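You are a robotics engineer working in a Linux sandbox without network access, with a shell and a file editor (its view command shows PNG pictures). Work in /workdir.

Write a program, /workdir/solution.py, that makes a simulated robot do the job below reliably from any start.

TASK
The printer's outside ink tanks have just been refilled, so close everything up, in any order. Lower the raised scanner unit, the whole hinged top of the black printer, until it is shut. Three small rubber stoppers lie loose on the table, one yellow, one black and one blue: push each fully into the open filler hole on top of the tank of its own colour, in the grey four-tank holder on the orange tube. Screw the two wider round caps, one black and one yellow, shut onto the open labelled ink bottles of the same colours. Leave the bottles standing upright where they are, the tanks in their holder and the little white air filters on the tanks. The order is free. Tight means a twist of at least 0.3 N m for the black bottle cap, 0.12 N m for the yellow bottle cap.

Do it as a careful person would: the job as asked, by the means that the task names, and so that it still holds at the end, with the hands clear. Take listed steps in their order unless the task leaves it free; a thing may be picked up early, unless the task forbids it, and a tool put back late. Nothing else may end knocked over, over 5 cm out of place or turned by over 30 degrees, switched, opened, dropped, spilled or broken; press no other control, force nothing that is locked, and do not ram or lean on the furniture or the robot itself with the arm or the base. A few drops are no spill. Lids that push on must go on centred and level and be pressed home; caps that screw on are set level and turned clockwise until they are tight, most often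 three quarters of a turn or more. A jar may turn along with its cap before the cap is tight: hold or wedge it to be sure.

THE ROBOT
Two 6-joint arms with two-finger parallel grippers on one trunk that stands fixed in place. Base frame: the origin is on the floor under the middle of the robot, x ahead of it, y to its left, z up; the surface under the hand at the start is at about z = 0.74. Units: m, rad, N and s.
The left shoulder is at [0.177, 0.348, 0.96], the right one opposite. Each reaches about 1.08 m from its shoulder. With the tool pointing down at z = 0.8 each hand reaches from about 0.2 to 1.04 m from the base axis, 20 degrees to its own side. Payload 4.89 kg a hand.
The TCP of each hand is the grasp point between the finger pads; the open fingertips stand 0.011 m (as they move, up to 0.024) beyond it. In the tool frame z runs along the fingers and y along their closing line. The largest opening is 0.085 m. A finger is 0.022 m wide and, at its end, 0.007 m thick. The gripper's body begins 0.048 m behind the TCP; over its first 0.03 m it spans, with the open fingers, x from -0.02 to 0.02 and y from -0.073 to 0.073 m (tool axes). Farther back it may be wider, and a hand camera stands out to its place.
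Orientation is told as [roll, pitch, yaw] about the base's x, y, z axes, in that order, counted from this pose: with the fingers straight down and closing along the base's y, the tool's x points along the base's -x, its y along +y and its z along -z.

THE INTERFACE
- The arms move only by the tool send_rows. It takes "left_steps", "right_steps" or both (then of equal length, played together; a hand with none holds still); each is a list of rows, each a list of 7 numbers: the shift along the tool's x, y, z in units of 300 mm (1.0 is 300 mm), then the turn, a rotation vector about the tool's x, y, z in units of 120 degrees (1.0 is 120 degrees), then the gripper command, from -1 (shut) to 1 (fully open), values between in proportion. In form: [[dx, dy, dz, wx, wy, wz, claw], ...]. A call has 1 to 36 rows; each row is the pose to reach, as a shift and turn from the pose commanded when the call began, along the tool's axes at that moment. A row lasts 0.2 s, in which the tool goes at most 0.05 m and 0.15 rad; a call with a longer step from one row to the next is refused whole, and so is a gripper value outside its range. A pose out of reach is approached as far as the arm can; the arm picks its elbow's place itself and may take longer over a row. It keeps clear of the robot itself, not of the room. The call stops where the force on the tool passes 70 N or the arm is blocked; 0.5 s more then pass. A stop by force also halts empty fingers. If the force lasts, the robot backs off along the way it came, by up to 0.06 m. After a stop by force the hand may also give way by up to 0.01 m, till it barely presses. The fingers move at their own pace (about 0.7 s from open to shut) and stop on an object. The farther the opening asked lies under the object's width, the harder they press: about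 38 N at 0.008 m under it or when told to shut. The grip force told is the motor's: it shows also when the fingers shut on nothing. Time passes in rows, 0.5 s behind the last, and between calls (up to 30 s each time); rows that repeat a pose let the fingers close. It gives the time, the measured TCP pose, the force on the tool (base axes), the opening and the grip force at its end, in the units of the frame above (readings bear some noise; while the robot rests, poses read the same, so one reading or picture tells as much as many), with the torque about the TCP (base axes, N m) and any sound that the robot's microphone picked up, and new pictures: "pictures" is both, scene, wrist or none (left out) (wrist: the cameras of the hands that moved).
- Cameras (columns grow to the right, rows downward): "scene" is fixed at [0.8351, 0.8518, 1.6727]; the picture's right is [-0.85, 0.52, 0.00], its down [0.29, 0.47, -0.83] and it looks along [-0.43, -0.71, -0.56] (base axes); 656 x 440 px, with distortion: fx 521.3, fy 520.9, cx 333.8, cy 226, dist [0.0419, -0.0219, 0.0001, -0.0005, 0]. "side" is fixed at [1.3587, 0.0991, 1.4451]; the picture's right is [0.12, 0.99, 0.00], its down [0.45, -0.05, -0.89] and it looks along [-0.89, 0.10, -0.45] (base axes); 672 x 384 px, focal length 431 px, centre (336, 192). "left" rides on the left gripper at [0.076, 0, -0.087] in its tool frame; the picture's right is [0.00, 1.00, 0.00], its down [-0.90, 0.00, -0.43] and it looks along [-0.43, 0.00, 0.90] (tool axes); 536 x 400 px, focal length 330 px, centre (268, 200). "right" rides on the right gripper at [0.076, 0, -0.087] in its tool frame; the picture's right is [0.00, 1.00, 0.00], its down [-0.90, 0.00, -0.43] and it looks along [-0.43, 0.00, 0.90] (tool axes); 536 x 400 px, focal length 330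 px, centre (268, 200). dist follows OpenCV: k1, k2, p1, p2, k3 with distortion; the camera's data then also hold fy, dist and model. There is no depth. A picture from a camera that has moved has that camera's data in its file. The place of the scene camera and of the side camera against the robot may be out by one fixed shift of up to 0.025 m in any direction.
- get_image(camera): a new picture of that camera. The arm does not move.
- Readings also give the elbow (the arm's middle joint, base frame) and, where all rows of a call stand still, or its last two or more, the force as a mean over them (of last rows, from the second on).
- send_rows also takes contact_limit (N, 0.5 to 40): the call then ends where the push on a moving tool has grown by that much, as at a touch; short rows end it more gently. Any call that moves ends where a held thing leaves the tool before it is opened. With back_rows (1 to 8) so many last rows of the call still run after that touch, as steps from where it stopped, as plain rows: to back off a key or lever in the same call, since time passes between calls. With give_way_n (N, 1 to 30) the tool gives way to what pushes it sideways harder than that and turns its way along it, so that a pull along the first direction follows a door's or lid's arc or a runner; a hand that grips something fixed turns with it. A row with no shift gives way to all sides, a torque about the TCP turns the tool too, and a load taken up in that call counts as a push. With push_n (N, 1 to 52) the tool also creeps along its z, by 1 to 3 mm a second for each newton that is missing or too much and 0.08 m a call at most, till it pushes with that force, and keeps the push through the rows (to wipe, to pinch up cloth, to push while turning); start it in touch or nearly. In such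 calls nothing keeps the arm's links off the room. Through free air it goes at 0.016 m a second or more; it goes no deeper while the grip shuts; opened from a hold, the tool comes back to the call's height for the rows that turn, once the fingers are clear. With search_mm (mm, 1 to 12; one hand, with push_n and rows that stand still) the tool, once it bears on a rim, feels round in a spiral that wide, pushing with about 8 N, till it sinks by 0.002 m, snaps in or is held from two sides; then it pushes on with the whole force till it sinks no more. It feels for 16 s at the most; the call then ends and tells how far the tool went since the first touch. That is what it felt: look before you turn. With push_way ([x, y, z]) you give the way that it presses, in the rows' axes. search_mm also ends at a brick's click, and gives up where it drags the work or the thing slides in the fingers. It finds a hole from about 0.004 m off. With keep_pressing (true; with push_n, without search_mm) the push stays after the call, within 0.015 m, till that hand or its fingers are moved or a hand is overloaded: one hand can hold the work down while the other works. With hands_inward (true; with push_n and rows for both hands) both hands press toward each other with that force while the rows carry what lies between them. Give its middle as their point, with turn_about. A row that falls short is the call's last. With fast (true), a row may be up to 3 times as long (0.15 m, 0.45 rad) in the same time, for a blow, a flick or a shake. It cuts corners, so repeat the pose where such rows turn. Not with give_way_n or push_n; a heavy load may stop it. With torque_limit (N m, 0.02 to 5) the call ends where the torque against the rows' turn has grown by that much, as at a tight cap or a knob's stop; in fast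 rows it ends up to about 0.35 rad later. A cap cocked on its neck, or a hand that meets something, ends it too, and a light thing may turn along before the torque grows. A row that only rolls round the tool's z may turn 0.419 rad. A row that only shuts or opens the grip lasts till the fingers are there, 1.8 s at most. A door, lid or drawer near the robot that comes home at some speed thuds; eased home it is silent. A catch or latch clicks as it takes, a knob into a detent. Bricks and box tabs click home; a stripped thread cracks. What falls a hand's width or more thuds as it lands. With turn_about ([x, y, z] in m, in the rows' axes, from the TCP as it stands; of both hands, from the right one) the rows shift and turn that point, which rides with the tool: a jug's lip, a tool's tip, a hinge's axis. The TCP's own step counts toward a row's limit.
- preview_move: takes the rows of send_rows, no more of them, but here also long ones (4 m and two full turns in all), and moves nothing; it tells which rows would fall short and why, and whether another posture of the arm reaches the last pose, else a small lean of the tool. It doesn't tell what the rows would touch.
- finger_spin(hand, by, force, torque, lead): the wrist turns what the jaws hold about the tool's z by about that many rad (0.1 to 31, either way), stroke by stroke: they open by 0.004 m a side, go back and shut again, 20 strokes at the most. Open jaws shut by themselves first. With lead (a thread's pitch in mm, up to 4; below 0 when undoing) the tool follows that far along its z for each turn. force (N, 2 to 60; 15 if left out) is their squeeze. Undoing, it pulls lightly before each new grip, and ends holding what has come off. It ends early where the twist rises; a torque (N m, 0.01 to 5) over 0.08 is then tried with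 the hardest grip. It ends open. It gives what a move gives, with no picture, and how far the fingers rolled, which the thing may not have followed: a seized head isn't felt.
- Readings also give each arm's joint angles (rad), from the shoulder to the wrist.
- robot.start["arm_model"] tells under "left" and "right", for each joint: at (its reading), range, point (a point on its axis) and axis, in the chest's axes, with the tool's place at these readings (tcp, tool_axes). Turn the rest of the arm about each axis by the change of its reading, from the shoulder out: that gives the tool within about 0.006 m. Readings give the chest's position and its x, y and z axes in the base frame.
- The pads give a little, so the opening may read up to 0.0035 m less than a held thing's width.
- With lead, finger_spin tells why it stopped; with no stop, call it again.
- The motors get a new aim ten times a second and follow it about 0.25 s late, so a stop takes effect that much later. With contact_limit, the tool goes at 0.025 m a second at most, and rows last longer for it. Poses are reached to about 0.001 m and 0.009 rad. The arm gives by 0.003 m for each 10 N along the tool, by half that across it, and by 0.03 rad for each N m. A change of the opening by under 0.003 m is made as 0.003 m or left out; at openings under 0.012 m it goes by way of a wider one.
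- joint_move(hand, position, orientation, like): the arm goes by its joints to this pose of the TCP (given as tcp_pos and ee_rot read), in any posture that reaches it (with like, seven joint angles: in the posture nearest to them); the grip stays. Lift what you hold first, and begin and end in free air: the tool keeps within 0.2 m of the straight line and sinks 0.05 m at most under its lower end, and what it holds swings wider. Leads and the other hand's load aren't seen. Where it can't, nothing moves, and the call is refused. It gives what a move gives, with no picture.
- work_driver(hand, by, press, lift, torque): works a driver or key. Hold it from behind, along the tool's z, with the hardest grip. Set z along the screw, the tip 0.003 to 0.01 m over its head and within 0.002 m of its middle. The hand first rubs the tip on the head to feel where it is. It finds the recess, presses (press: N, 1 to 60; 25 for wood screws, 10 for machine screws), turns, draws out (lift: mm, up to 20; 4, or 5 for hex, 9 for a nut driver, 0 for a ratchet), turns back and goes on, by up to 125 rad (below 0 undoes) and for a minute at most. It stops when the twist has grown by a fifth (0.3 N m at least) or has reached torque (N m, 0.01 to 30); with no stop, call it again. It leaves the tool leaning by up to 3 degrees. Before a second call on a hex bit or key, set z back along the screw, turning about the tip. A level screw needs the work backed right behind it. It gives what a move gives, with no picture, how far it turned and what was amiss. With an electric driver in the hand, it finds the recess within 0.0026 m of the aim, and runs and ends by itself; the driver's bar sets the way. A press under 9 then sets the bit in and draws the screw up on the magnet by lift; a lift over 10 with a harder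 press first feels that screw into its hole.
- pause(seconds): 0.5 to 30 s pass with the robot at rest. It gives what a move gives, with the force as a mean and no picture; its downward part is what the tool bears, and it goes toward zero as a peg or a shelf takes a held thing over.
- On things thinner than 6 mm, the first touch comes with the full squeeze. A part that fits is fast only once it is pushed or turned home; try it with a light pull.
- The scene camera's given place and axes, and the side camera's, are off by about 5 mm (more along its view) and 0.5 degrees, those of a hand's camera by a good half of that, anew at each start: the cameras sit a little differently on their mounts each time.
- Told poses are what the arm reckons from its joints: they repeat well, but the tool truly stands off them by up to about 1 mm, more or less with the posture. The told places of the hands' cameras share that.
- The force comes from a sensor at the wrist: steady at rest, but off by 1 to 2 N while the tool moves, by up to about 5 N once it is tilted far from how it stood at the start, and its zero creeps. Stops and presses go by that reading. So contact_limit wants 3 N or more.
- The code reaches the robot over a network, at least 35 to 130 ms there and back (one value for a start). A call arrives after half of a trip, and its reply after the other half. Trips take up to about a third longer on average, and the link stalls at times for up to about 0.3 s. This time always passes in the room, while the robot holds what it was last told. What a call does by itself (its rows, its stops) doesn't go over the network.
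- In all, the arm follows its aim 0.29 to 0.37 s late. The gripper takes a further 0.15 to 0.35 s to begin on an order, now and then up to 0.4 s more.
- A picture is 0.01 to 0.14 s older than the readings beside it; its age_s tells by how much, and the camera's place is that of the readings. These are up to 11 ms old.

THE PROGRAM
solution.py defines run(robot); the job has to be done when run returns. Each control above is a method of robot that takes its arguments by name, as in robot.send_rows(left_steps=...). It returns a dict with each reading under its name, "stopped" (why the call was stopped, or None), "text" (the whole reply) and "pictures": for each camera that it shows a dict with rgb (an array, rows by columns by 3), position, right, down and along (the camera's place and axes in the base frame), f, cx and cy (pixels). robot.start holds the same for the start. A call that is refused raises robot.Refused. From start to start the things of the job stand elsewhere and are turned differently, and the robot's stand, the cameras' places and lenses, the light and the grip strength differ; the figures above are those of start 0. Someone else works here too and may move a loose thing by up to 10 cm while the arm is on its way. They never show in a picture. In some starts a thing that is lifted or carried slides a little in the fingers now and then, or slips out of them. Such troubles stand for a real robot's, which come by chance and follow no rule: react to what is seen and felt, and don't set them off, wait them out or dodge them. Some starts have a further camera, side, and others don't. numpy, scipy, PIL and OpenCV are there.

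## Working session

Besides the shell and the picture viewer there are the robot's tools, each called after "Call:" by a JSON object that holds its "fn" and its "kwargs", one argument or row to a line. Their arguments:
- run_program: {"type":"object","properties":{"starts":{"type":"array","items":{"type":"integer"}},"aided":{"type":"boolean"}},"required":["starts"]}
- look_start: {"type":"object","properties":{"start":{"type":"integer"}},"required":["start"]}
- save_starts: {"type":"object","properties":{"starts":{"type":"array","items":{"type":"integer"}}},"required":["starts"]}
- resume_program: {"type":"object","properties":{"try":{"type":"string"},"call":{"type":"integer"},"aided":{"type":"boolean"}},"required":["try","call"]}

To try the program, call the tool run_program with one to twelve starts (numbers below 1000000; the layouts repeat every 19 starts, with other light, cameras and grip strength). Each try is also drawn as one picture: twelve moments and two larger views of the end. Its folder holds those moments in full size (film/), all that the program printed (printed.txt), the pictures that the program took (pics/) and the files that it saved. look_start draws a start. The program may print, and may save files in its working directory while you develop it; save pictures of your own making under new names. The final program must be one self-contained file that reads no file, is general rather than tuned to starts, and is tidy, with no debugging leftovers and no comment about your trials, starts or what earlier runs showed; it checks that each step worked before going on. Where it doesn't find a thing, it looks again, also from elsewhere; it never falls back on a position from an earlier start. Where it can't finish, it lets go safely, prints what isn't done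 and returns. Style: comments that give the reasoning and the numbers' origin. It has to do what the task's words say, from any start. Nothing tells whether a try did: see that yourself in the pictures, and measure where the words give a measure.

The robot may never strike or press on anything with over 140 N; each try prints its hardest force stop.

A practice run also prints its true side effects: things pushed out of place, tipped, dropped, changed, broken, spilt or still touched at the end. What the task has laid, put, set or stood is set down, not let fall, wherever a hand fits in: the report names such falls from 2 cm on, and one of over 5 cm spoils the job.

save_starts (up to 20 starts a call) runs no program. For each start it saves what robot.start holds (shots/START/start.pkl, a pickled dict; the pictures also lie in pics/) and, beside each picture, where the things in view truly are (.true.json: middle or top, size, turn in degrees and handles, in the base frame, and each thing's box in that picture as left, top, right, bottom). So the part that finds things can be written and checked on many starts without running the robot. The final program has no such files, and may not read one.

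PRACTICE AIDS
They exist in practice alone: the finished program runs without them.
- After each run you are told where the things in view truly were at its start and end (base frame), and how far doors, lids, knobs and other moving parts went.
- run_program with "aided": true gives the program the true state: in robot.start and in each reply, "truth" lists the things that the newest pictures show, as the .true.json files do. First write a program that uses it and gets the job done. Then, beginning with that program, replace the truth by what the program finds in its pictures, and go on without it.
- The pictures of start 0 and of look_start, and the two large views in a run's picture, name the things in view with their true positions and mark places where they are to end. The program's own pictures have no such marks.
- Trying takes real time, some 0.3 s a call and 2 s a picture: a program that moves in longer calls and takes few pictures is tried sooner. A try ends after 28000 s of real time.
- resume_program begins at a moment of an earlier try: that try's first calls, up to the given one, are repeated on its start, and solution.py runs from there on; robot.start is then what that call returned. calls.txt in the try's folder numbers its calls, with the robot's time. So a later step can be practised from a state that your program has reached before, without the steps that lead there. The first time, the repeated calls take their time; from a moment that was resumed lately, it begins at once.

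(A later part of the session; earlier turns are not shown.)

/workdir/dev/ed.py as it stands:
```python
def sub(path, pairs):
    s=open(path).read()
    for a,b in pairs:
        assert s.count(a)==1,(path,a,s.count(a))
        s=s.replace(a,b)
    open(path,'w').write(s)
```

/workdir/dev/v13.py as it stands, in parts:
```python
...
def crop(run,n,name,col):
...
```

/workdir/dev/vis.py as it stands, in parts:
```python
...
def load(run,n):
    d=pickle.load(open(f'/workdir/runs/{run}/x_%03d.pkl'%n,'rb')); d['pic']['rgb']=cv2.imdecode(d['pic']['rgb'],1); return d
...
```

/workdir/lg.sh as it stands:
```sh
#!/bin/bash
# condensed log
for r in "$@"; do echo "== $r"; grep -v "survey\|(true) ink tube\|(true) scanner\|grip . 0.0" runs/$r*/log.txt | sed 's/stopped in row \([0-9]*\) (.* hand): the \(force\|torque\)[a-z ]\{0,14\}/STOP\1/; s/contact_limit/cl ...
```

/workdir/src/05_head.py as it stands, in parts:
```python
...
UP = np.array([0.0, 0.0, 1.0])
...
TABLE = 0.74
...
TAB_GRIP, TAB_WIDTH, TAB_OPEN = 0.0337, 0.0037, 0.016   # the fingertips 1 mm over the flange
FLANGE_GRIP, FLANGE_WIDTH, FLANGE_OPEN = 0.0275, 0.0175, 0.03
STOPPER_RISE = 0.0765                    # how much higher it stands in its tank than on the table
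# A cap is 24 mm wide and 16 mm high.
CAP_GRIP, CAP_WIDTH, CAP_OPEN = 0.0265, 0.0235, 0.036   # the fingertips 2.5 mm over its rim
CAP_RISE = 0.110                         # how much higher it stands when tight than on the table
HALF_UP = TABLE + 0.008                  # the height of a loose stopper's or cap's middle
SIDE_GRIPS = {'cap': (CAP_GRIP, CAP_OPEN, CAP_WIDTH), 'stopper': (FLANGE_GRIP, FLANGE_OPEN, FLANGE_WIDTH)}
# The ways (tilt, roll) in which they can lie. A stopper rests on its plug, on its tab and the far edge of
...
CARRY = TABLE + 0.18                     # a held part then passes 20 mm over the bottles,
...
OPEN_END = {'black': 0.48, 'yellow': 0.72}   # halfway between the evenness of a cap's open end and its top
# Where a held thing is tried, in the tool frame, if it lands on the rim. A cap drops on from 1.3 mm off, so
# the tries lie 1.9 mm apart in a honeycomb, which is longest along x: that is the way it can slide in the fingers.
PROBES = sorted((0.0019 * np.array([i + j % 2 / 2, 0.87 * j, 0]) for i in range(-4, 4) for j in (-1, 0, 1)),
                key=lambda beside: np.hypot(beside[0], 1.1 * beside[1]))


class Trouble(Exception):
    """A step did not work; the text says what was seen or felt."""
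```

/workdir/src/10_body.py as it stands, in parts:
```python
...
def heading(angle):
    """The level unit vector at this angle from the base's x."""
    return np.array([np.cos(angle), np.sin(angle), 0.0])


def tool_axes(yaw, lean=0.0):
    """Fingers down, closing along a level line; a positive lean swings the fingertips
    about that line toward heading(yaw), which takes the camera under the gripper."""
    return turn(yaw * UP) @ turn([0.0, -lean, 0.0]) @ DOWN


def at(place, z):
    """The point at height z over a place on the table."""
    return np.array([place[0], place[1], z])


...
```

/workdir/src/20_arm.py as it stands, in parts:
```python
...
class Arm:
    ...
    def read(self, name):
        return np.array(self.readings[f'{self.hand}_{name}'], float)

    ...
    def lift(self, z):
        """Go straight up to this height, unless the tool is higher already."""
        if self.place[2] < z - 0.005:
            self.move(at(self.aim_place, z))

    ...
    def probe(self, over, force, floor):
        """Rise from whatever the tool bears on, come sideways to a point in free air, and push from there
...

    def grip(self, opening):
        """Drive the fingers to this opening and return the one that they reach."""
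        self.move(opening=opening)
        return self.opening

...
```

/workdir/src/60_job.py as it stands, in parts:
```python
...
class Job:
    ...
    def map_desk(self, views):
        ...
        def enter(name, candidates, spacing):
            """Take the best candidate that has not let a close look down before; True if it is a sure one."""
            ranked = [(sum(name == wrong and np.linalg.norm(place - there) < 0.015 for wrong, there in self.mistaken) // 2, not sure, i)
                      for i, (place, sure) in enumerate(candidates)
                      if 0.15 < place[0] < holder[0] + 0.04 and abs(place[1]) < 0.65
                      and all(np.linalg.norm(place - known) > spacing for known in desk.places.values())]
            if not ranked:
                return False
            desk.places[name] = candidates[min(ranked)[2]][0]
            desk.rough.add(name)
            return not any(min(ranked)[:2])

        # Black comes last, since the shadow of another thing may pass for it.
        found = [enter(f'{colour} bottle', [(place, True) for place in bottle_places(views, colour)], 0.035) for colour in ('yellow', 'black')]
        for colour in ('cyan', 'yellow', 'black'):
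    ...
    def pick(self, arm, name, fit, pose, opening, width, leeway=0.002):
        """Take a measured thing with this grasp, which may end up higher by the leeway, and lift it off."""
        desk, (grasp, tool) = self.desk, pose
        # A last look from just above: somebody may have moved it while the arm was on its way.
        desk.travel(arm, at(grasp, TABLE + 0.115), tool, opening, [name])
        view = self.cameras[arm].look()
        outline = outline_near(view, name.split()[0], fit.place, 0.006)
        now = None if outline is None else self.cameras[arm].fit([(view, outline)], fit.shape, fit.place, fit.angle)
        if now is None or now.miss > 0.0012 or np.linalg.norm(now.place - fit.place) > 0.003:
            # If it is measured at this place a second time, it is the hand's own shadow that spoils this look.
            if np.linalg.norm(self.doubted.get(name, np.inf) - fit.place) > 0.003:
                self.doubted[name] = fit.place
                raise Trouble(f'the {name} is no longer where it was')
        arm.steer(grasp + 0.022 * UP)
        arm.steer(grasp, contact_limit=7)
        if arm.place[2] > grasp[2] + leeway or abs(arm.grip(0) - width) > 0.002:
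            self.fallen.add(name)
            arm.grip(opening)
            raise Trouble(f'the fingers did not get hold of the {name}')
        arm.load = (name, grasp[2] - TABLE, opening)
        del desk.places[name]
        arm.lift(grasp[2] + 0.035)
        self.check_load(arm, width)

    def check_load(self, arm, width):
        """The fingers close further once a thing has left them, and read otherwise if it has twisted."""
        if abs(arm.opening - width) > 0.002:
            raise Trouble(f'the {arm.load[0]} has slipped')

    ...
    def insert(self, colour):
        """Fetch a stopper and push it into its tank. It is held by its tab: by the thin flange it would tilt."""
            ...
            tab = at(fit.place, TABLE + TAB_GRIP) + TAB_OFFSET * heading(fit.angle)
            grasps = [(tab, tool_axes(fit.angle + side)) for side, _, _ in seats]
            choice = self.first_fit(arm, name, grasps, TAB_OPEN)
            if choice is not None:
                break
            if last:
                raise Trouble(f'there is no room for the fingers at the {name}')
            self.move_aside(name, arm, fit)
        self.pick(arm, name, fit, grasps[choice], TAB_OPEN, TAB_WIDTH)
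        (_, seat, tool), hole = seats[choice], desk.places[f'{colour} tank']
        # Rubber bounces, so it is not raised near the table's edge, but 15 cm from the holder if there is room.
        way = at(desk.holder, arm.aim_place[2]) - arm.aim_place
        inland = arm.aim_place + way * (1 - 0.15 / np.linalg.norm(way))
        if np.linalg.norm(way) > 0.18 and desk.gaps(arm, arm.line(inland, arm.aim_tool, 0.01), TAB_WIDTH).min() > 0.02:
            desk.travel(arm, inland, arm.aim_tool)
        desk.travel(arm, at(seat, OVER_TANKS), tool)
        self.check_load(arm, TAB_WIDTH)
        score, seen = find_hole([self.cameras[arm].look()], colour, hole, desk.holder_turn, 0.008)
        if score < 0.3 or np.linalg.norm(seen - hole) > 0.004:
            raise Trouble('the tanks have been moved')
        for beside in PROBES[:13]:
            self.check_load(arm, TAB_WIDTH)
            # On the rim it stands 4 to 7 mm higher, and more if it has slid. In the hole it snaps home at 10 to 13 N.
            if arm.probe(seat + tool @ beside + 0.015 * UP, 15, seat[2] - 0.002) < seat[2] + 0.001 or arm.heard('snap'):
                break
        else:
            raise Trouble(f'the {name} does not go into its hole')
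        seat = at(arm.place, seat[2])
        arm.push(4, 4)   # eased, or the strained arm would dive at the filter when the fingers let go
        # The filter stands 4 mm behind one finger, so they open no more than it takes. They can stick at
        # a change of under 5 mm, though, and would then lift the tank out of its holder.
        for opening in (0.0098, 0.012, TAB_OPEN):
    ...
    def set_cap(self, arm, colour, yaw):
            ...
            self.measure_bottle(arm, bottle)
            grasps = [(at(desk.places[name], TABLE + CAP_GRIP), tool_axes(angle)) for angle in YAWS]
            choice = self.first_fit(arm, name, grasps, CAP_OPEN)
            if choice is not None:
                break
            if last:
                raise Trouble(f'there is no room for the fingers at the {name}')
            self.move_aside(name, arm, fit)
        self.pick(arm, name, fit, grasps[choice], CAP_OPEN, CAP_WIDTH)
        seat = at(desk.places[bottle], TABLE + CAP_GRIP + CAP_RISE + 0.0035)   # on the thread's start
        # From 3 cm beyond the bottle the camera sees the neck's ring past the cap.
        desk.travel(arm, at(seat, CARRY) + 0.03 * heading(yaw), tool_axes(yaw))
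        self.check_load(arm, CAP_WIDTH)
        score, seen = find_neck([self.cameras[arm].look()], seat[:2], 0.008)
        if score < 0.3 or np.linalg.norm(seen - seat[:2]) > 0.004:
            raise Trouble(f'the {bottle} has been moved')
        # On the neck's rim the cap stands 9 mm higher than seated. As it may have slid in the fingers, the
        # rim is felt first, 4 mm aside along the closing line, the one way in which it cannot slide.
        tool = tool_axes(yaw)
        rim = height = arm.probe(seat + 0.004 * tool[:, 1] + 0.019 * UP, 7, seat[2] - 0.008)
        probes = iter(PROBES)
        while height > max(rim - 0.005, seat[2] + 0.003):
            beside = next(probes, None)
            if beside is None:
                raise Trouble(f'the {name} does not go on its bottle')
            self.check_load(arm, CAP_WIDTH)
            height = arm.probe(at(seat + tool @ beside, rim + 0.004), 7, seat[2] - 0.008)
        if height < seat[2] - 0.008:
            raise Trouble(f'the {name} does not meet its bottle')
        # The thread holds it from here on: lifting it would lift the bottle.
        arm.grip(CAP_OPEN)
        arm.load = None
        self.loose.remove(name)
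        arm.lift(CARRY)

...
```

```bash
cd /workdir && cp -r src src_034 && python - <<'EOF'
import sys; sys.path.insert(0,'dev')
from ed import sub
sub('src/05_head.py',[('''# Where a held thing is tried, in the tool frame, if it lands on the rim. A cap drops on from 1.3 mm off, so
# the tries lie 1.9 mm apart in a honeycomb, which is longest along x: that is the way it can slide in the fingers.
PROBES = sorted((0.0019 * np.array([i + j % 2 / 2, 0.87 * j, 0]) for i in range(-4, 4) for j in (-1, 0, 1)),
                key=lambda beside: np.hypot(beside[0], 1.1 * beside[1]))
''',''),
('''STOPPER_RISE = 0.0765                    # how much higher it stands in its tank than on the table
''','''STOPPER_RISE = 0.0765                    # how much higher it stands in its tank than on the table
STOPPER_PLAY = 0.001                     # from this far off its plug still finds the hole
'''),
('''CAP_RISE = 0.110                         # how much higher it stands when tight than on the table
''','''CAP_RISE = 0.110                         # how much higher it stands when tight than on the table
CAP_PLAY = 0.0006                        # between its wall and the neck
''')])
sub('src/20_arm.py',[('''    def grip(self, opening):''','''    def guesses(self, middle, play, count):
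        """Points round a middle at which to probe with a held thing that has this much play. Each is the
        likeliest that is left, given where the tool stood when the probes before it landed on the rim."""
        # Pictures and poses are good to 0.9 mm, but a thing can also slide along the pads, which is the tool's x.
        x, y = np.mgrid[-8:8.1:0.2, -4:4.1:0.2]
        chance = np.exp(-(np.hypot(x, y) / 0.9) ** 2 / 2) + 0.04 * np.exp(-np.hypot(x / 3, y / 1.2) ** 2 / 2)
        points = middle + 0.001 * np.dstack([x, y]) @ self.aim_tool[:, :2].T
        for _ in range(count):
            guess = points[np.unravel_index(ndimage.gaussian_filter(chance, play / 2 / 0.0002).argmax(), chance.shape)]
            yield guess
            # No place is ruled out for good, since each probe may nudge the work a little.
            for tried, share in ((guess, 0.3), (self.place, 0.85)):
                chance *= 1 - share * np.exp(-(np.linalg.norm((points - tried)[..., :2], axis=2) / play) ** 4)

    def grip(self, opening):''')])
sub('src/60_job.py',[
('''        """Take a measured thing with this grasp, which may end up higher by the leeway, and lift it off."""''',
 '''        """Take a measured thing with this grasp, which may end up higher by the leeway, and lift it off.
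        Returns how far along the tool's x the fingers have missed it; along y they centre it."""'''),
('''        arm.load = (name, grasp[2] - TABLE, opening)
        del desk.places[name]
        arm.lift(grasp[2] + 0.035)
        self.check_load(arm, width)
''','''        missed = (arm.place - grasp) @ tool[:, 0]
        arm.load = (name, grasp[2] - TABLE, opening)
        del desk.places[name]
        arm.lift(grasp[2] + 0.035)
        self.check_load(arm, width)
        return missed
'''),
('''        desk.rough.add(name)
        arm.lift(CARRY)
''','''        desk.rough.add(name)
        if name.endswith('stopper'):   # which can tilt in the fingers
            self.fallen.add(name)
        arm.lift(CARRY)
'''),
('''        self.pick(arm, name, fit, grasps[choice], TAB_OPEN, TAB_WIDTH)
''','''        missed = self.pick(arm, name, fit, grasps[choice], TAB_OPEN, TAB_WIDTH)
'''),
('''np.linalg.norm(seen - hole) > 0.004:''','''np.linalg.norm(seen - hole) > 0.006:'''),
('''        for beside in PROBES[:13]:
''','''        for guess in arm.guesses(seat + missed * tool[:, 0], STOPPER_PLAY, 16):
'''),
('''arm.probe(seat + tool @ beside + 0.015 * UP, 15,''','''arm.probe(guess + 0.015 * UP, 15,'''),
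('''        self.pick(arm, name, fit, grasps[choice], CAP_OPEN, CAP_WIDTH)
        seat = at(desk.places[bottle], TABLE + CAP_GRIP + CAP_RISE + 0.0035)   # on the thread's start
''','''        missed = self.pick(arm, name, fit, grasps[choice], CAP_OPEN, CAP_WIDTH)
        seat, tool = at(desk.places[bottle], TABLE + CAP_GRIP + CAP_RISE + 0.0035), tool_axes(yaw)   # on the thread's start
'''),
('''0.03 * heading(yaw), tool_axes(yaw))''','''0.03 * heading(yaw), tool)'''),
('''np.linalg.norm(seen - seat[:2]) > 0.004:''','''np.linalg.norm(seen - seat[:2]) > 0.006:'''),
('''        tool = tool_axes(yaw)
        rim = height = arm.probe(seat + 0.004 * tool[:, 1] + 0.019 * UP, 7, seat[2] - 0.008)
        probes = iter(PROBES)
        while height > max(rim - 0.005, seat[2] + 0.003):
            beside = next(probes, None)
            if beside is None:
                raise Trouble(f'the {name} does not go on its bottle')
            self.check_load(arm, CAP_WIDTH)
            height = arm.probe(at(seat + tool @ beside, rim + 0.004), 7, seat[2] - 0.008)
''','''        rim = height = arm.probe(seat + 0.004 * tool[:, 1] + 0.019 * UP, 7, seat[2] - 0.008)
        guesses = arm.guesses(seat + missed * tool[:, 0], CAP_PLAY, 40)
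        while height > max(rim - 0.005, seat[2] + 0.003):
            guess = next(guesses, None)
            if guess is None:
                raise Trouble(f'the {name} does not go on its bottle')
            self.check_load(arm, CAP_WIDTH)
            height = arm.probe(at(guess, rim + 0.004), 7, seat[2] - 0.008)
''')])
EOF
./build.sh dev; cat mock.sh; bash mock.sh 2>&1 | tail -22
```

```text
1514 solution.py
export OMP_NUM_THREADS=1 OPENBLAS_NUM_THREADS=1; (python dev/mock.py "range(0,19,2)" $1 > /tmp/a.txt 2>&1 &  python dev/mock.py "range(1,19,2)" $1 > /tmp/b.txt 2>&1; wait); cat /tmp/a.txt /tmp/b.txt | cut -c1-500 | sed "s/\['All done.'\]/ok/"
0: t 396 pics 49 cpu 3 ok []
2: t 445 pics 62 cpu 3 ok ['aside yellow stopper']
4: t 432 pics 56 cpu 4 ok ['aside black cap']
6: t 449 pics 62 cpu 3 ok ['aside cyan stopper']
8: t 517 pics 79 cpu 4 ok ['aside black stopper', 'aside yellow stopper', 'aside yellow cap']
10: t 397 pics 49 cpu 3 ok []
12: t 397 pics 49 cpu 3 ok []
14: t 402 pics 49 cpu 3 ok []
16: t 432 pics 62 cpu 3 ok ['aside yellow stopper']
18: t 434 pics 56 cpu 4 ok ['aside black cap']
1: t 439 pics 56 cpu 4 ok ['aside black cap']
3: t 396 pics 49 cpu 3 ok []
5: t 396 pics 49 cpu 4 ok []
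7: t 394 pics 49 cpu 3 ok []
9: t 400 pics 49 cpu 3 ok []
11: t 397 pics 49 cpu 3 ok []
13: t 437 pics 62 cpu 3 ok ['aside yellow stopper']
15: t 402 pics 49 cpu 3 ok []
17: t 426 pics 56 cpu 4 ok ['aside yellow cap']
```

Call:
{"fn": "run_program", "kwargs": {
  "starts": [31,32,33,34,35,36,37,38],
  "aided": true
}}

```text
start 31: the program ran to its end; ended at 477 s after 271 calls; force stops 0; side effects: none; picture: runs/037_start31/film.png
truly, at the start (base frame, m): scanner unit middle [1.054, 0.189, 0.987], turned to 31.3 degrees (shut 0.0, open 50.0); cyan tank stopper middle [0.43, -0.1, 0.748], turned -90.0 degrees; cyan ink tank middle [0.652, -0.102, 0.782], turned -90.0 degrees; yellow tank stopper middle [0.47, -0.03, 0.748], turned -90.0 degrees; yellow ink tank middle [0.608, -0.058, 0.782], turned -90.0 degrees; black tank stopper middle [0.49, -0.16, 0.748], turned -90.0 degrees; black ink tank middle [0.608, -0.102, 0.782], turned -90.0 degrees; black ink bottle middle [0.399, -0.408, 0.801], turned -47.0 degrees; yellow ink bottle middle [0.556, 0.336, 0.801], turned -4.0 degrees
truly, at the end (base frame, m): scanner unit middle [1.019, 0.189, 0.91], turned to 0.2 degrees (shut 0.0, open 50.0); cyan tank stopper middle [0.654, -0.102, 0.825], turned -95.0 degrees; cyan ink tank middle [0.654, -0.102, 0.782], turned -90.0 degrees; yellow tank stopper middle [0.609, -0.059, 0.825], turned -94.0 degrees; yellow ink tank middle [0.609, -0.059, 0.782], turned -90.0 degrees; black tank stopper middle [0.61, -0.103, 0.825], turned -85.0 degrees; black ink tank middle [0.61, -0.103, 0.782], turned -90.0 degrees; black ink bottle middle [0.399, -0.408, 0.801], turned -47.0 degrees; yellow ink bottle middle [0.557, 0.336, 0.801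], turned -4.0 degrees; spray bottle trigger middle [0.655, 0.537, 0.965], turned to -0.0 degrees (shut 0.0, open 20.0)
truly, parts that move: scanner unit turns from 0 (shut) to 50 (open) degrees: 31.3 at the start, 0.1 to 31.3 on the way, 0.2 at the end; spray bottle trigger turns from 0 (shut) to 20 (open) degrees: -0 at the start, -0 to -0 on the way, -0 at the end; computer power button slides from 0 (shut) to 2 (open) mm: -0 at the start, -0 to -0 on the way, -0 at the end; start key slides from 0 (shut) to 1 (open) mm: -0 at the start, -0 to -0 on the way, -0 at the end; stop key slides from 0 (shut) to 1 (open) mm: -0 at the start, -0 to -0 on the way, -0 at the end; power key slides from 0 (shut) to 1 (open) mm: -0 at the start, -0 to -0 on the way, -0 at the end; copy key slides from 0 (shut) to 1 (open) mm: -0 at the start, -0 to -0 on the way, -0 at the end; control panel turns from 0 (shut) to 72 (open) degrees: 57 at the start, 56.9 to 57 on the way, 56.9 at the end
All done.

start 32: the program ran to its end; ended at 559 s after 306 calls; force stops 0; side effects: none; picture: runs/037_start32/film.png
truly, at the start (base frame, m): scanner unit middle [1.004, 0.19, 0.987], turned to 31.3 degrees (shut 0.0, open 50.0); cyan tank stopper middle [0.38, -0.1, 0.748], turned -90.0 degrees; cyan ink tank middle [0.603, -0.102, 0.782], turned -90.0 degrees; yellow tank stopper middle [0.42, -0.03, 0.748], turned -90.0 degrees; yellow ink tank middle [0.558, -0.058, 0.782], turned -90.0 degrees; black tank stopper middle [0.44, -0.16, 0.748], turned -90.0 degrees; black ink tank middle [0.557, -0.102, 0.782], turned -90.0 degrees; black ink bottle middle [0.464, -0.307, 0.801], turned -77.0 degrees; yellow ink bottle middle [0.478, -0.063, 0.801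], turned 169.0 degrees; spray bottle trigger middle [0.605, 0.537, 0.965], turned to -0.0 degrees (shut 0.0, open 20.0)
truly, at the end (base frame, m): scanner unit middle [0.969, 0.19, 0.91], turned to 0.2 degrees (shut 0.0, open 50.0); cyan tank stopper middle [0.602, -0.102, 0.825], turned -95.0 degrees; cyan ink tank middle [0.602, -0.102, 0.782], turned -90.0 degrees; yellow tank stopper middle [0.559, -0.058, 0.825], turned -95.0 degrees; yellow ink tank middle [0.559, -0.058, 0.782], turned -90.0 degrees; black tank stopper middle [0.558, -0.101, 0.825], turned -86.0 degrees; black ink tank middle [0.558, -0.101, 0.782], turned -90.0 degrees; black ink bottle middle [0.465, -0.306, 0.801], turned -77.0 degrees; yellow ink bottle middle [0.478, -0.062, 0.801], turned 168.0 degrees; spray bottle trigger middle [0.605, 0.537, 0.965], turned to -0.0 degrees (shut 0.0, open 20.0)
truly, parts that move: scanner unit turns from 0 (shut) to 50 (open) degrees: 31.3 at the start, 0.1 to 31.3 on the way, 0.2 at the end; spray bottle trigger turns from 0 (shut) to 20 (open) degrees: -0 at the start, -0 to -0 on the way, -0 at the end; computer power button slides from 0 (shut) to 2 (open) mm: -0 at the start, -0 to -0 on the way, -0 at the end; document lid turns from 0 (shut) to 100 (open) degrees: -0 at the start, -0 to -0 on the way, -0 at the end; minus key slides from 0 (shut) to 1 (open) mm: -0 at the start, -0 to -0 on the way, -0 at the end; copy key slides from 0 (shut) to 1 (open) mm: -0 at the start, -0 to -0 on the way, -0 at the end; plus key slides from 0 (shut) to 1 (open) mm: -0 at the start, -0 to -0 on the way, -0 at the end; test key slides from 0 (shut) to 1 (open) mm: -0 at the start, -0 to -0 on the way, -0 at the end
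All done.

start 33: the program ran to its end; ended at 501 s after 270 calls; force stops 0; side effects: none; picture: runs/037_start33/film.png
truly, at the start (base frame, m): scanner unit middle [1.004, 0.189, 0.987], turned to 31.3 degrees (shut 0.0, open 50.0); cyan tank stopper middle [0.38, -0.1, 0.748], turned -90.0 degrees; cyan ink tank middle [0.602, -0.102, 0.782], turned -90.0 degrees; yellow tank stopper middle [0.42, -0.03, 0.748], turned -90.0 degrees; yellow ink tank middle [0.558, -0.058, 0.782], turned -90.0 degrees; black tank stopper middle [0.44, -0.16, 0.748], turned -90.0 degrees; black ink tank middle [0.558, -0.102, 0.782], turned -90.0 degrees; black ink bottle middle [0.445, -0.504, 0.801], turned -124.0 degrees; yellow ink bottle middle [0.468, 0.193, 0.801], turned -155.0 degrees; spray bottle trigger middle [0.605, 0.537, 0.965], turned to -0.0 degrees (shut 0.0, open 20.0)
truly, at the end (base frame, m): scanner unit middle [0.969, 0.189, 0.91], turned to 0.2 degrees (shut 0.0, open 50.0); cyan tank stopper middle [0.604, -0.103, 0.825], turned -95.0 degrees; cyan ink tank middle [0.604, -0.103, 0.782], turned -90.0 degrees; yellow tank stopper middle [0.56, -0.058, 0.825], turned -94.0 degrees; yellow ink tank middle [0.56, -0.058, 0.782], turned -90.0 degrees; black tank stopper middle [0.559, -0.102, 0.825], turned -85.0 degrees; black ink tank middle [0.559, -0.102, 0.782], turned -90.0 degrees; black ink bottle middle [0.443, -0.505, 0.801], turned -126.0 degrees; yellow ink bottle middle [0.468, 0.192, 0.801], turned -156.0 degrees; spray bottle trigger middle [0.605, 0.537, 0.965], turned to -0.0 degrees (shut 0.0, open 20.0)
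truly, parts that move: scanner unit turns from 0 (shut) to 50 (open) degrees: 31.3 at the start, 0 to 31.3 on the way, 0.2 at the end; spray bottle trigger turns from 0 (shut) to 20 (open) degrees: -0 at the start, -0 to -0 on the way, -0 at the end; computer power button slides from 0 (shut) to 2 (open) mm: -0 at the start, -0 to -0 on the way, -0 at the end; stop key slides from 0 (shut) to 1 (open) mm: -0 at the start, -0 to -0 on the way, -0 at the end; scan key slides from 0 (shut) to 1 (open) mm: -0 at the start, -0 to -0 on the way, -0 at the end; control panel turns from 0 (shut) to 72 (open) degrees: 57 at the start, 56.9 to 57 on the way, 56.9 at the end; start key slides from 0 (shut) to 1 (open) mm: -0 at the start, -0 to -0 on the way, -0 at the end; power key slides from 0 (shut) to 1 (open) mm: -0 at the start, -0 to -0 on the way, -0 at the end
All done.

start 34: the program ran to its end; ended at 481 s after 266 calls; force stops 0; side effects: none; picture: runs/037_start34/film.png
truly, at the start (base frame, m): scanner unit middle [1.004, 0.189, 0.987], turned to 31.3 degrees (shut 0.0, open 50.0); cyan tank stopper middle [0.38, -0.1, 0.748], turned -90.0 degrees; cyan ink tank middle [0.602, -0.102, 0.782], turned -90.0 degrees; yellow tank stopper middle [0.42, -0.03, 0.748], turned -90.0 degrees; yellow ink tank middle [0.557, -0.058, 0.782], turned -90.0 degrees; black tank stopper middle [0.44, -0.16, 0.748], turned -90.0 degrees; black ink tank middle [0.557, -0.102, 0.782], turned -90.0 degrees; black ink bottle middle [0.535, -0.34, 0.801], turned -66.0 degrees; yellow ink bottle middle [0.509, 0.073, 0.801], turned -174.0 degrees; spray bottle trigger middle [0.605, 0.537, 0.965], turned to -0.0 degrees (shut 0.0, open 20.0)
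truly, at the end (base frame, m): scanner unit middle [0.969, 0.189, 0.91], turned to 0.2 degrees (shut 0.0, open 50.0); cyan tank stopper middle [0.603, -0.102, 0.825], turned -95.0 degrees; cyan ink tank middle [0.603, -0.102, 0.782], turned -90.0 degrees; yellow tank stopper middle [0.558, -0.058, 0.825], turned -94.0 degrees; yellow ink tank middle [0.558, -0.058, 0.782], turned -90.0 degrees; black tank stopper middle [0.559, -0.102, 0.825], turned -86.0 degrees; black ink tank middle [0.559, -0.102, 0.782], turned -90.0 degrees; black ink bottle middle [0.536, -0.338, 0.801], turned -64.0 degrees; yellow ink bottle middle [0.51, 0.074, 0.801], turned -174.0 degrees; spray bottle trigger middle [0.605, 0.537, 0.965], turned to -0.0 degrees (shut 0.0, open 20.0)
truly, parts that move: scanner unit turns from 0 (shut) to 50 (open) degrees: 31.3 at the start, 0.1 to 31.3 on the way, 0.2 at the end; spray bottle trigger turns from 0 (shut) to 20 (open) degrees: -0 at the start, -0 to -0 on the way, -0 at the end; computer power button slides from 0 (shut) to 2 (open) mm: -0 at the start, -0 to -0 on the way, -0 at the end; document lid turns from 0 (shut) to 100 (open) degrees: -0 at the start, -0 to -0 on the way, -0 at the end; minus key slides from 0 (shut) to 1 (open) mm: -0 at the start, -0 to -0 on the way, -0 at the end; copy key slides from 0 (shut) to 1 (open) mm: -0 at the start, -0 to -0 on the way, -0 at the end; plus key slides from 0 (shut) to 1 (open) mm: -0 at the start, -0 to -0 on the way, -0 at the end; test key slides from 0 (shut) to 1 (open) mm: -0 at the start, -0 to -0 on the way, -0 at the end
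All done.

start 35: the program ran to its end; ended at 590 s after 374 calls; force stops 0; side effects: none; picture: runs/037_start35/film.png
truly, at the start (base frame, m): scanner unit middle [1.054, 0.189, 0.987], turned to 31.3 degrees (shut 0.0, open 50.0); cyan tank stopper middle [0.43, -0.1, 0.748], turned -90.0 degrees; cyan ink tank middle [0.652, -0.102, 0.782], turned -90.0 degrees; yellow tank stopper middle [0.47, -0.03, 0.748], turned -90.0 degrees; yellow ink tank middle [0.608, -0.058, 0.782], turned -90.0 degrees; black tank stopper middle [0.49, -0.16, 0.748], turned -90.0 degrees; black ink tank middle [0.608, -0.102, 0.782], turned -90.0 degrees; black ink bottle middle [0.518, -0.302, 0.801], turned -88.0 degrees; yellow ink bottle middle [0.492, 0.018, 0.801], turned -170.0 degrees
truly, at the end (base frame, m): scanner unit middle [1.019, 0.189, 0.91], turned to 0.1 degrees (shut 0.0, open 50.0); cyan tank stopper middle [0.653, -0.102, 0.825], turned -95.0 degrees; cyan ink tank middle [0.653, -0.102, 0.782], turned -90.0 degrees; yellow tank stopper middle [0.609, -0.059, 0.825], turned -94.0 degrees; yellow ink tank middle [0.609, -0.059, 0.782], turned -90.0 degrees; black tank stopper middle [0.609, -0.103, 0.825], turned -85.0 degrees; black ink tank middle [0.609, -0.103, 0.782], turned -90.0 degrees; black ink bottle middle [0.518, -0.302, 0.801], turned -88.0 degrees; yellow ink bottle middle [0.491, 0.018, 0.801], turned -170.0 degrees; spray bottle trigger middle [0.655, 0.537, 0.965], turned to -0.0 degrees (shut 0.0, open 20.0)
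truly, parts that move: scanner unit turns from 0 (shut) to 50 (open) degrees: 31.3 at the start, 0.1 to 31.3 on the way, 0.1 at the end; spray bottle trigger turns from 0 (shut) to 20 (open) degrees: -0 at the start, -0 to -0 on the way, -0 at the end; computer power button slides from 0 (shut) to 2 (open) mm: -0 at the start, -0 to -0 on the way, -0 at the end; document lid turns from 0 (shut) to 100 (open) degrees: -0 at the start, -0 to -0 on the way, -0 at the end; minus key slides from 0 (shut) to 1 (open) mm: -0 at the start, -0 to -0 on the way, -0 at the end; copy key slides from 0 (shut) to 1 (open) mm: -0 at the start, -0 to -0 on the way, -0 at the end; plus key slides from 0 (shut) to 1 (open) mm: -0 at the start, -0 to -0 on the way, -0 at the end; test key slides from 0 (shut) to 1 (open) mm: -0 at the start, -0 to -0 on the way, -0 at the end
All done.

start 36: the program ran to its end; ended at 536 s after 288 calls; force stops 0; side effects: none; picture: runs/037_start36/film.png
truly, at the start (base frame, m): scanner unit middle [0.954, 0.289, 0.987], turned to 31.3 degrees (shut 0.0, open 50.0); cyan tank stopper middle [0.33, 0.0, 0.748], turned -90.0 degrees; cyan ink tank middle [0.553, -0.002, 0.782], turned -90.0 degrees; yellow tank stopper middle [0.37, 0.07, 0.748], turned -90.0 degrees; yellow ink tank middle [0.508, 0.042, 0.782], turned -90.0 degrees; black tank stopper middle [0.39, -0.06, 0.748], turned -90.0 degrees; black ink tank middle [0.508, -0.002, 0.782], turned -90.0 degrees; black ink bottle middle [0.403, -0.264, 0.801], turned -5.0 degrees; yellow ink bottle middle [0.298, 0.145, 0.801], turned 42.0 degrees; spray bottle trigger middle [0.555, 0.637, 0.965], turned to -0.0 degrees (shut 0.0, open 20.0)
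truly, at the end (base frame, m): scanner unit middle [0.919, 0.289, 0.91], turned to 0.2 degrees (shut 0.0, open 50.0); cyan tank stopper middle [0.554, -0.003, 0.825], turned -95.0 degrees; cyan ink tank middle [0.554, -0.003, 0.782], turned -90.0 degrees; yellow tank stopper middle [0.51, 0.041, 0.825], turned -94.0 degrees; yellow ink tank middle [0.51, 0.041, 0.782], turned -90.0 degrees; black tank stopper middle [0.51, -0.003, 0.825], turned -85.0 degrees; black ink tank middle [0.51, -0.003, 0.782], turned -90.0 degrees; black ink bottle middle [0.403, -0.264, 0.801], turned -5.0 degrees; yellow ink bottle middle [0.298, 0.146, 0.801], turned 42.0 degrees; spray bottle trigger middle [0.555, 0.637, 0.965], turned to -0.0 degrees (shut 0.0, open 20.0)
truly, parts that move: scanner unit turns from 0 (shut) to 50 (open) degrees: 31.3 at the start, 0.1 to 31.3 on the way, 0.2 at the end; spray bottle trigger turns from 0 (shut) to 20 (open) degrees: -0 at the start, -0 to -0 on the way, -0 at the end; computer power button slides from 0 (shut) to 2 (open) mm: -0 at the start, -0 to -0 on the way, -0 at the end; control panel turns from 0 (shut) to 72 (open) degrees: 57 at the start, 57 to 57 on the way, 57 at the end; output tray slides from 0 (shut) to 160 (open) mm: 160 at the start, 160 to 160 on the way, 160 at the end; document lid turns from 0 (shut) to 100 (open) degrees: -0 at the start, -0 to -0 on the way, -0 at the end; minus key slides from 0 (shut) to 1 (open) mm: -0 at the start, -0 to -0 on the way, -0 at the end; copy key slides from 0 (shut) to 1 (open) mm: -0 at the start, -0 to -0 on the way, -0 at the end
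All done.

start 37: the program ran to its end; ended at 954 s after 530 calls; force stops 0; side effects: none; picture: runs/037_start37/film.png
truly, at the start (base frame, m): scanner unit middle [0.904, 0.189, 0.987], turned to 31.3 degrees (shut 0.0, open 50.0); cyan tank stopper middle [0.28, -0.1, 0.748], turned -90.0 degrees; cyan ink tank middle [0.502, -0.102, 0.782], turned -90.0 degrees; yellow tank stopper middle [0.32, -0.03, 0.748], turned -90.0 degrees; yellow ink tank middle [0.458, -0.058, 0.782], turned -90.0 degrees; black tank stopper middle [0.34, -0.16, 0.748], turned -90.0 degrees; black ink tank middle [0.458, -0.102, 0.782], turned -90.0 degrees; black ink bottle middle [0.38, -0.253, 0.801], turned 167.0 degrees; yellow ink bottle middle [0.307, 0.225, 0.801], turned 135.0 degrees; spray bottle trigger middle [0.505, 0.537, 0.965], turned to -0.0 degrees (shut 0.0, open 20.0); computer screen middle [0.851, -0.198, 1.001], turned to -0.0 degrees (shut 0.0, open 20.0); spray bottle middle [0.505, 0.5, 0.875], turned -90.0 degrees; cyan bottle cap middle [0.659, -0.427, 0.858], turned -92.0 degrees
truly, at the end (base frame, m): scanner unit middle [0.869, 0.189, 0.91], turned to 0.2 degrees (shut 0.0, open 50.0); cyan tank stopper middle [0.504, -0.102, 0.825], turned -95.0 degrees; cyan ink tank middle [0.504, -0.102, 0.782], turned -90.0 degrees; yellow tank stopper middle [0.459, -0.059, 0.825], turned -94.0 degrees; yellow ink tank middle [0.459, -0.059, 0.782], turned -90.0 degrees; black tank stopper middle [0.46, -0.102, 0.825], turned -85.0 degrees; black ink tank middle [0.46, -0.102, 0.782], turned -90.0 degrees; black ink bottle middle [0.38, -0.253, 0.801], turned 167.0 degrees; yellow ink bottle middle [0.307, 0.225, 0.801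], turned 135.0 degrees; spray bottle trigger middle [0.505, 0.537, 0.965], turned to -0.0 degrees (shut 0.0, open 20.0)
truly, parts that move: scanner unit turns from 0 (shut) to 50 (open) degrees: 31.3 at the start, 0 to 31.3 on the way, 0.2 at the end; spray bottle trigger turns from 0 (shut) to 20 (open) degrees: -0 at the start, -0 to -0 on the way, -0 at the end; computer screen turns from 0 (shut) to 20 (open) degrees: -0 at the start, -0 to -0 on the way, -0 at the end; computer power button slides from 0 (shut) to 2 (open) mm: -0 at the start, -0 to -0 on the way, -0 at the end; scan key slides from 0 (shut) to 1 (open) mm: -0 at the start, -0 to -0 on the way, -0 at the end; power key slides from 0 (shut) to 1 (open) mm: -0 at the start, -0 to -0 on the way, -0 at the end; stop key slides from 0 (shut) to 1 (open) mm: -0 at the start, -0 to -0 on the way, -0 at the end; document lid turns from 0 (shut) to 100 (open) degrees: -0 at the start, -0 to -0 on the way, -0 at the end
the black cap: the black cap is no longer where it was
the black cap: the black cap is not where it was seen
the black cap: the black cap is not where it was seen
the black cap: the black cap is not where it was seen
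the black cap: the black cap is not where it was seen
the black cap: the black cap is not where it was seen
the black cap: the black cap is not where it was seen
the black cap: the black cap is not where it was seen
the black cap: the black cap is not where it was seen
the black cap: the black cap is not where it was seen
Not done: the black cap

start 38: the program ran to its end; ended at 482 s after 266 calls; force stops 0; side effects: none; picture: runs/037_start38/film.png
truly, at the start (base frame, m): scanner unit middle [0.954, 0.239, 0.987], turned to 31.3 degrees (shut 0.0, open 50.0); cyan tank stopper middle [0.33, -0.05, 0.748], turned -90.0 degrees; cyan ink tank middle [0.552, -0.052, 0.782], turned -90.0 degrees; yellow tank stopper middle [0.37, 0.02, 0.748], turned -90.0 degrees; yellow ink tank middle [0.508, -0.008, 0.782], turned -90.0 degrees; black tank stopper middle [0.39, -0.11, 0.748], turned -90.0 degrees; black ink tank middle [0.507, -0.052, 0.782], turned -90.0 degrees; black ink bottle middle [0.435, -0.183, 0.801], turned -84.0 degrees; yellow ink bottle middle [0.431, 0.138, 0.801], turned -127.0 degrees; spray bottle trigger middle [0.555, 0.587, 0.965], turned to -0.0 degrees (shut 0.0, open 20.0)
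truly, at the end (base frame, m): scanner unit middle [0.919, 0.239, 0.91], turned to 0.2 degrees (shut 0.0, open 50.0); cyan tank stopper middle [0.554, -0.053, 0.825], turned -95.0 degrees; cyan ink tank middle [0.554, -0.053, 0.782], turned -90.0 degrees; yellow tank stopper middle [0.509, -0.01, 0.825], turned -94.0 degrees; yellow ink tank middle [0.509, -0.01, 0.782], turned -90.0 degrees; black tank stopper middle [0.509, -0.053, 0.825], turned -85.0 degrees; black ink tank middle [0.509, -0.053, 0.782], turned -90.0 degrees; black ink bottle middle [0.436, -0.184, 0.801], turned -84.0 degrees; yellow ink bottle middle [0.431, 0.139, 0.801], turned -127.0 degrees; spray bottle trigger middle [0.555, 0.587, 0.965], turned to -0.0 degrees (shut 0.0, open 20.0)
truly, parts that move: scanner unit turns from 0 (shut) to 50 (open) degrees: 31.3 at the start, 0.1 to 31.3 on the way, 0.2 at the end; spray bottle trigger turns from 0 (shut) to 20 (open) degrees: -0 at the start, -0 to -0 on the way, -0 at the end; computer power button slides from 0 (shut) to 2 (open) mm: -0 at the start, -0 to -0 on the way, -0 at the end; document lid turns from 0 (shut) to 100 (open) degrees: -0 at the start, -0 to -0 on the way, -0 at the end; minus key slides from 0 (shut) to 1 (open) mm: -0 at the start, -0 to -0 on the way, -0 at the end; copy key slides from 0 (shut) to 1 (open) mm: -0 at the start, -0 to -0 on the way, -0 at the end; plus key slides from 0 (shut) to 1 (open) mm: -0 at the start, -0 to -0 on the way, -0 at the end; test key slides from 0 (shut) to 1 (open) mm: -0 at the start, -0 to -0 on the way, -0 at the end
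All done.
```

```bash
cd /workdir; ./lg.sh 037_start37 | awk '/CAP black/{on=1} on{print}' | grep -v " end \| yaw [-0-9.]* Tz\|grip \|push_n" | cut -c1-170 | head -70; grep "survey\|doubt" runs/037_start37/log.txt | cut -c1-330 | head
```

```text
 165.0 #104 CAP black
 170.3 #106 (true) yellow tank stopper [0.459, -0.059, 0.825] tilt 0 [0.816, 0.833]
 174.3 #108 fit 2 cost 3.56 miss 0.48 shift [4.7, 4.1] angle 9
 174.3 #108 measured left black cap [0.2797, -0.2793] err [-0.3, 0.7] angle 9 tilt 0 mount [-1.2, -0.0, -2.5, -0.2, -2.2, -2.5]
 180.9 #114 neck 3 0.79 [5.4, 5.6]
 180.9 #114 bottle left black bottle [0.3794, -0.2524] err [-0.6, 0.6]
 180.9 #114 MOVE_ASIDE black cap left
 180.9 #114 PICK {'leeway': 0.007} left black cap
 185.1 #116 fit 1 cost 2.35 miss 0.94 shift [0.1, -0.8] angle 9
 188.2 #118 l {'cl': 7} [ 0.2795 -0.2793 0.7685] yaw -0.78 F [-0.8 -0.5 0.8] Tz -0.01 op 0.0363 
 190.8 #120 SET_DOWN left
 199.0 #122 l {'cl': 6} [0.4238 0.0701 0.7686] yaw 0.00 F [ 0.1 -0.8 1.5] Tz 0.01 op 0.023 STOP1
 205.0 #126 (true) black bottle cap [0.425, 0.07, 0.748] tilt 0 [0.74, 0.756]
 210.0 #130 fit 2 cost 3.25 miss 0.38 shift [4.2, 0.8] angle -10
 210.0 #130 measured left black cap [0.4242, 0.0708] err [-0.8, 0.8] angle -10 tilt 0 mount [-1.5, 0.0, -2.4, -0.2, -1.6, -2.0]
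 217.8 #136 neck 3 0.74 [0.2, -0.1]
 217.8 #136 bottle left black bottle [0.3796, -0.2525] err [-0.4, 0.5]
 217.8 #136 PICK left black cap
 220.8 #138 TROUBLE the black cap is no longer where it was
 220.8 #138 RECOVER 
 234.9 #148 CAP yellow
 248.9 #155 fit 3 cost 2.47 miss 0.30 shift [2.2, 1.4] angle 9
 248.9 #155 measured right yellow cap [0.2586, 0.0993] err [-1.4, -0.7] angle 9 tilt 0 mount [-1.1, 2.9, -1.3, -2.9, -1.1, -0.9]
 256.0 #161 neck 3 0.79 [1.4, 0.5]
 256.0 #161 bottle right yellow bottle [0.3054, 0.2245] err [-1.6, -0.5]
 256.0 #161 PICK right yellow cap
 263.1 #164 fit 1 cost 0.85 miss 0.56 shift [0.3, -0.0] angle 9
 266.2 #166 r {'cl': 7} [0.2591 0.0992 0.7666] yaw 0.00 F [ 0. 0.7 -0.2] Tz 0.0 op 0.0355 
 273.4 #170 (true) yellow bottle cap [0.297, 0.253, 0.902] tilt 0 [0.894, 0.91]
 273.4 #170 in hand yellow cap [0.2, -1.4, 18.6] tilt 0
 273.4 #170 neck 1 0.77 [-0.2, 0.4]
 295.1 #184 TIGHTEN right yellow
 307.7 #187 l {'cl': 8} [0.3067 0.2299 0.8045] yaw -1.74 F [ 1.8 1.4 -1.8] Tz -0.2 op 0.0706 
 317.8 #191 r {'cl': 8} [0.3057 0.2241 0.8763] yaw 1.90 F [-0.5 0.7 1.1] Tz 0.01 op 0.0363 
 347.9 #200 r {'tl': 0.06} [0.3053 0.2248 0.872 ] yaw 0.20 F [-2.7 2.3 0.3] Tz 0.03 op 0.023 
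 362.0 #206 r {'tl': 0.06} [0.3058 0.225 0.8727] yaw 0.99 F [-0.5 0.9 0.3] Tz -0.06 op 0.023 STOP16
 396.5 #227 SHUT_SCANNER 
 399.3 #229 plate None
 401.7 #231 plate [0.7612 0.1965 1.0863]
 416.4 #234 l {'cl': 12} [0.7159 0.1991 0.9625] yaw 0.01 F [1.1 2.7 2.3] Tz -0.33 op 0.0 STOP30eard: thud
 422.3 #237 CAP black
 426.6 #239 (true) yellow bottle cap [0.307, 0.225, 0.859] tilt 0 [0.851, 0.867]
 431.4 #243 TROUBLE the black cap is not where it was seen
 431.4 #243 RECOVER 
 448.8 #254 doubt 4 ['black bottle', 'black cap', 'black tank', 'cyan tank', 'magenta tank', 'yellow bottle', 'yellow tank']
 466.5 #264 doubt 8 ['black bottle', 'black cap', 'black tank', 'cyan tank', 'magenta tank', 'yellow bottle', 'yellow tank']
 486.1 #274 CAP black
 495.6 #277 TROUBLE the black cap is not where it was seen
 495.6 #277 RECOVER 
 509.9 #287 doubt 4 ['black bottle', 'black cap', 'black tank', 'cyan tank', 'magenta tank', 'yellow bottle', 'yellow tank']
 527.5 #297 doubt 8 ['black bottle', 'black cap', 'black tank', 'cyan tank', 'magenta tank', 'yellow bottle', 'yellow tank']
 546.6 #307 doubt 12 ['black bottle', 'black cap', 'black tank', 'cyan tank', 'magenta tank', 'yellow bottle', 'yellow tank']
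 546.6 #307 CAP black
 563.5 #315 TROUBLE the black cap is not where it was seen
 563.5 #315 RECOVER 
 578.1 #325 doubt 4 ['black bottle', 'black cap', 'black tank', 'cyan tank', 'magenta tank', 'yellow bottle', 'yellow tank']
 595.3 #335 doubt 8 ['black bottle', 'black cap', 'black tank', 'cyan tank', 'magenta tank', 'yellow bottle', 'yellow tank']
 614.2 #345 doubt 12 ['black bottle', 'black cap', 'black tank', 'cyan tank', 'magenta tank', 'yellow bottle', 'yellow tank']
 614.2 #345 CAP black
 623.1 #348 TROUBLE the black cap is not where it was seen
 623.1 #348 RECOVER 
 637.5 #358 doubt 4 ['black bottle', 'black cap', 'black tank', 'cyan tank', 'magenta tank', 'yellow bottle', 'yellow tank']
 654.7 #368 doubt 8 ['black bottle', 'black cap', 'black tank', 'cyan tank', 'magenta tank', 'yellow bottle', 'yellow tank']
 673.6 #378 doubt 12 ['black bottle', 'black cap', 'black tank', 'cyan tank', 'magenta tank', 'yellow bottle', 'yellow tank']
 673.6 #378 CAP black
 690.2 #386 TROUBLE the black cap is not where it was seen
 690.2 #386 RECOVER 
 704.4 #396 doubt 4 ['black bottle', 'black cap', 'black tank', 'cyan tank', 'magenta tank', 'yellow bottle', 'yellow tank']
 721.7 #406 doubt 8 ['black bottle', 'black cap', 'black tank', 'cyan tank', 'magenta tank', 'yellow bottle', 'yellow tank']
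 740.6 #416 doubt 12 ['black bottle', 'black cap', 'black tank', 'cyan tank', 'magenta tank', 'yellow bottle', 'yellow tank']
  15.3 #10 survey {'cyan tank': [-5.7, -6.3], 'yellow bottle': [-5.0, -1.0], 'black bottle': [-6.0, -5.0], 'cyan stopper': [-5.2, -4.7], 'yellow cap': [0.2546, 0.0982], 'yellow stopper': [-5.8, -2.8], 'black cap': [0.275, -0.2834], 'black stopper': [-5.7, -4.3]} 0.0
  72.6 #47 survey {'cyan tank': [-0.4, 0.0], 'yellow bottle': [-5.0, -1.0], 'black bottle': [-6.0, -5.0], 'yellow cap': [-5.4, -1.8], 'yellow stopper': [-5.8, -2.8], 'black cap': [-5.0, -3.4], 'black stopper': [-5.7, -4.3]} 0.005
 115.5 #75 survey {'cyan tank': [-0.7, -0.2], 'yellow bottle': [-5.0, -1.0], 'black bottle': [-6.0, -5.0], 'yellow cap': [-5.4, -1.8], 'yellow stopper': [-5.8, -2.8], 'black cap': [-5.0, -3.4]} -0.0
 165.0 #104 survey {'cyan tank': [-0.7, 0.1], 'yellow bottle': [-5.0, -1.0], 'black bottle': [-6.0, -5.0], 'yellow cap': [-5.4, -1.8], 'black cap': [-5.0, -3.4]} 0.02
 234.9 #148 survey {'cyan tank': [-5.7, -6.3], 'yellow bottle': [-3.0, -1.0], 'black bottle': [-4.0, -5.0], 'yellow cap': [-3.6, -2.1], 'black cap': [-6.0, -6.3]} 0.0
 396.5 #227 survey {'cyan tank': [-5.7, -6.3], 'yellow bottle': [-1.6, -0.5], 'black bottle': [-4.0, -5.0], 'black cap': [-6.0, -6.3]} 0.0
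 422.3 #237 survey {'cyan tank': [-5.7, -6.3], 'yellow bottle': [-1.6, -0.5], 'black bottle': [-4.0, -5.0], 'black cap': [-6.0, -6.3]} 0.0
 448.8 #254 doubt 4 ['black bottle', 'black cap', 'black tank', 'cyan tank', 'magenta tank', 'yellow bottle', 'yellow tank']
 466.5 #264 doubt 8 ['black bottle', 'black cap', 'black tank', 'cyan tank', 'magenta tank', 'yellow bottle', 'yellow tank']
 486.1 #274 survey {'cyan tank': [-3.7, -2.3], 'yellow bottle': [-3.0, 1.0], 'black bottle': [-2.0, -1.0], 'black cap': [62.4, 401.5]} 0.0
```

```bash
cd /workdir && cat dev/vis.py dev/v13.py; ls runs/037_start37/x_* | sed 's/.*x_//; s/.pkl//' | tr '\n' ' '
```

```text
import sys,pickle,time,types,glob; sys.path.insert(0,'/workdir/dev')
for f in sorted(glob.glob('/workdir/src/*.py')): exec(open(f).read())
np.set_printoptions(precision=4,suppress=True,linewidth=200)
RUNS=[1,4,6,8,9,12,13,16,17,18]
import functools
@functools.cache
def meta(k): return pickle.load(open(f'/workdir/runs/010_start{k}/meta.pkl','rb'))
def mkview(d,mount=np.zeros(6)):
    st=d['st']; p=d['pic']
    h=min(HANDS,key=lambda h:np.linalg.norm(np.array(st[h+'_tcp_pos'])-p['position']))
    return View(p,np.array(st[h+'_tcp_pos']),Rotation.from_euler('xyz',st[h+'_ee_rot']).as_matrix()@DOWN,st[h+'_opening'],mount)
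def view(k,t,mount=np.zeros(6)): return mkview(pickle.load(open(f'/workdir/runs/010_start{k}/x_{t}.pkl','rb')),mount)
def show(v): return (np.clip(v.rgb[:,:,::-1]*0.65,0,1)*255).astype(np.uint8)
def load(run,n):
    d=pickle.load(open(f'/workdir/runs/{run}/x_%03d.pkl'%n,'rb')); d['pic']['rgb']=cv2.imdecode(d['pic']['rgb'],1); return d
def lview(run,n): d=load(run,n); return mkview(d,d['mount'])
exec(open('/workdir/dev/vis.py').read())
def crop(run,n,name,col):
    d=load(run,n); v=mkview(d,d['mount']); t=[t for t in d['truth'] if t['name']==name]
    if not t: return np.zeros((240,240,3),np.uint8)
    u,w=v.project(np.array(t[0]['centre'])).astype(int)
    im=cv2.copyMakeBorder(show(v),30,30,30,30,0)[w:w+60,u:u+60]
    im=cv2.resize(im,(240,240),interpolation=cv2.INTER_CUBIC); cv2.putText(im,f"{n} {t[0]['tilt']} {t[0]['yaw']}",(3,14),0,0.5,(0,0,255))
    o=outline_near(v,col,np.array(t[0]['centre'][:2]),0.02)
    if o is not None:
        for p in o: cv2.circle(im,tuple(((p-[u-30,w-30]+0.5)*4).astype(int)),1,(255,0,0),-1)
    return im
if __name__=='__main__':
  rows=[[crop('032_start24',n,'yellow tank stopper','yellow') for n in ns] for ns in ([268,270,272,280,297,299],[301,326,328,330,80,82])]
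  cv2.imwrite('/workdir/v/a.png',np.vstack([np.hstack(r) for r in rows]))
003 005 008 010 014 016 018 020 022 024 026 028 030 032 039 049 051 053 055 057 059 061 067 077 079 081 083 085 087 090 096 106 108 110 112 114 116 126 128 130 132 134 136 138 141 143 146 148 151 153 155 157 159 161 164 170 229 231 239 241 243 247 249 252 254 257 259 262 264 267 269 272 274 277 280 282 285 287 290 292 295 297 300 302 305 307 311 313 315 318 320 323 325 328 330 333 335 338 340 343 345 348 351 353 356 358 361 363 366 368 371 373 376 378 382 384 386 389 391 394 396 399 401 404 406 409 411 414 416 419 422 424 427 429 432 434 437 439 442 444 447 449 453 455 457 460 462 465 467 470 472 475 477 480 482 485 487 490 493 495 498 500 503 505 508 510 513 515 518 520 524 526 528 
```

```bash
cd /workdir && cat > dev/v16.py <<'EOF'
exec(open('/workdir/dev/v13.py').read().split("if __name__")[0])
R='037_start37'
rows=[np.hstack([crop(R,n,'black bottle cap','black') for n in ns]) for ns in ([106,108,110,126,128,130],[138,239,241,243,247,249])]
full=np.hstack([cv2.resize(load(R,n)['pic']['rgb'][:,:,::-1],(480,358)) for n in (138,239,241)])
cv2.imwrite('/workdir/v/a.png',np.vstack(rows+[full]))
EOF
python dev/v16.py
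```

```text
(no output)
```

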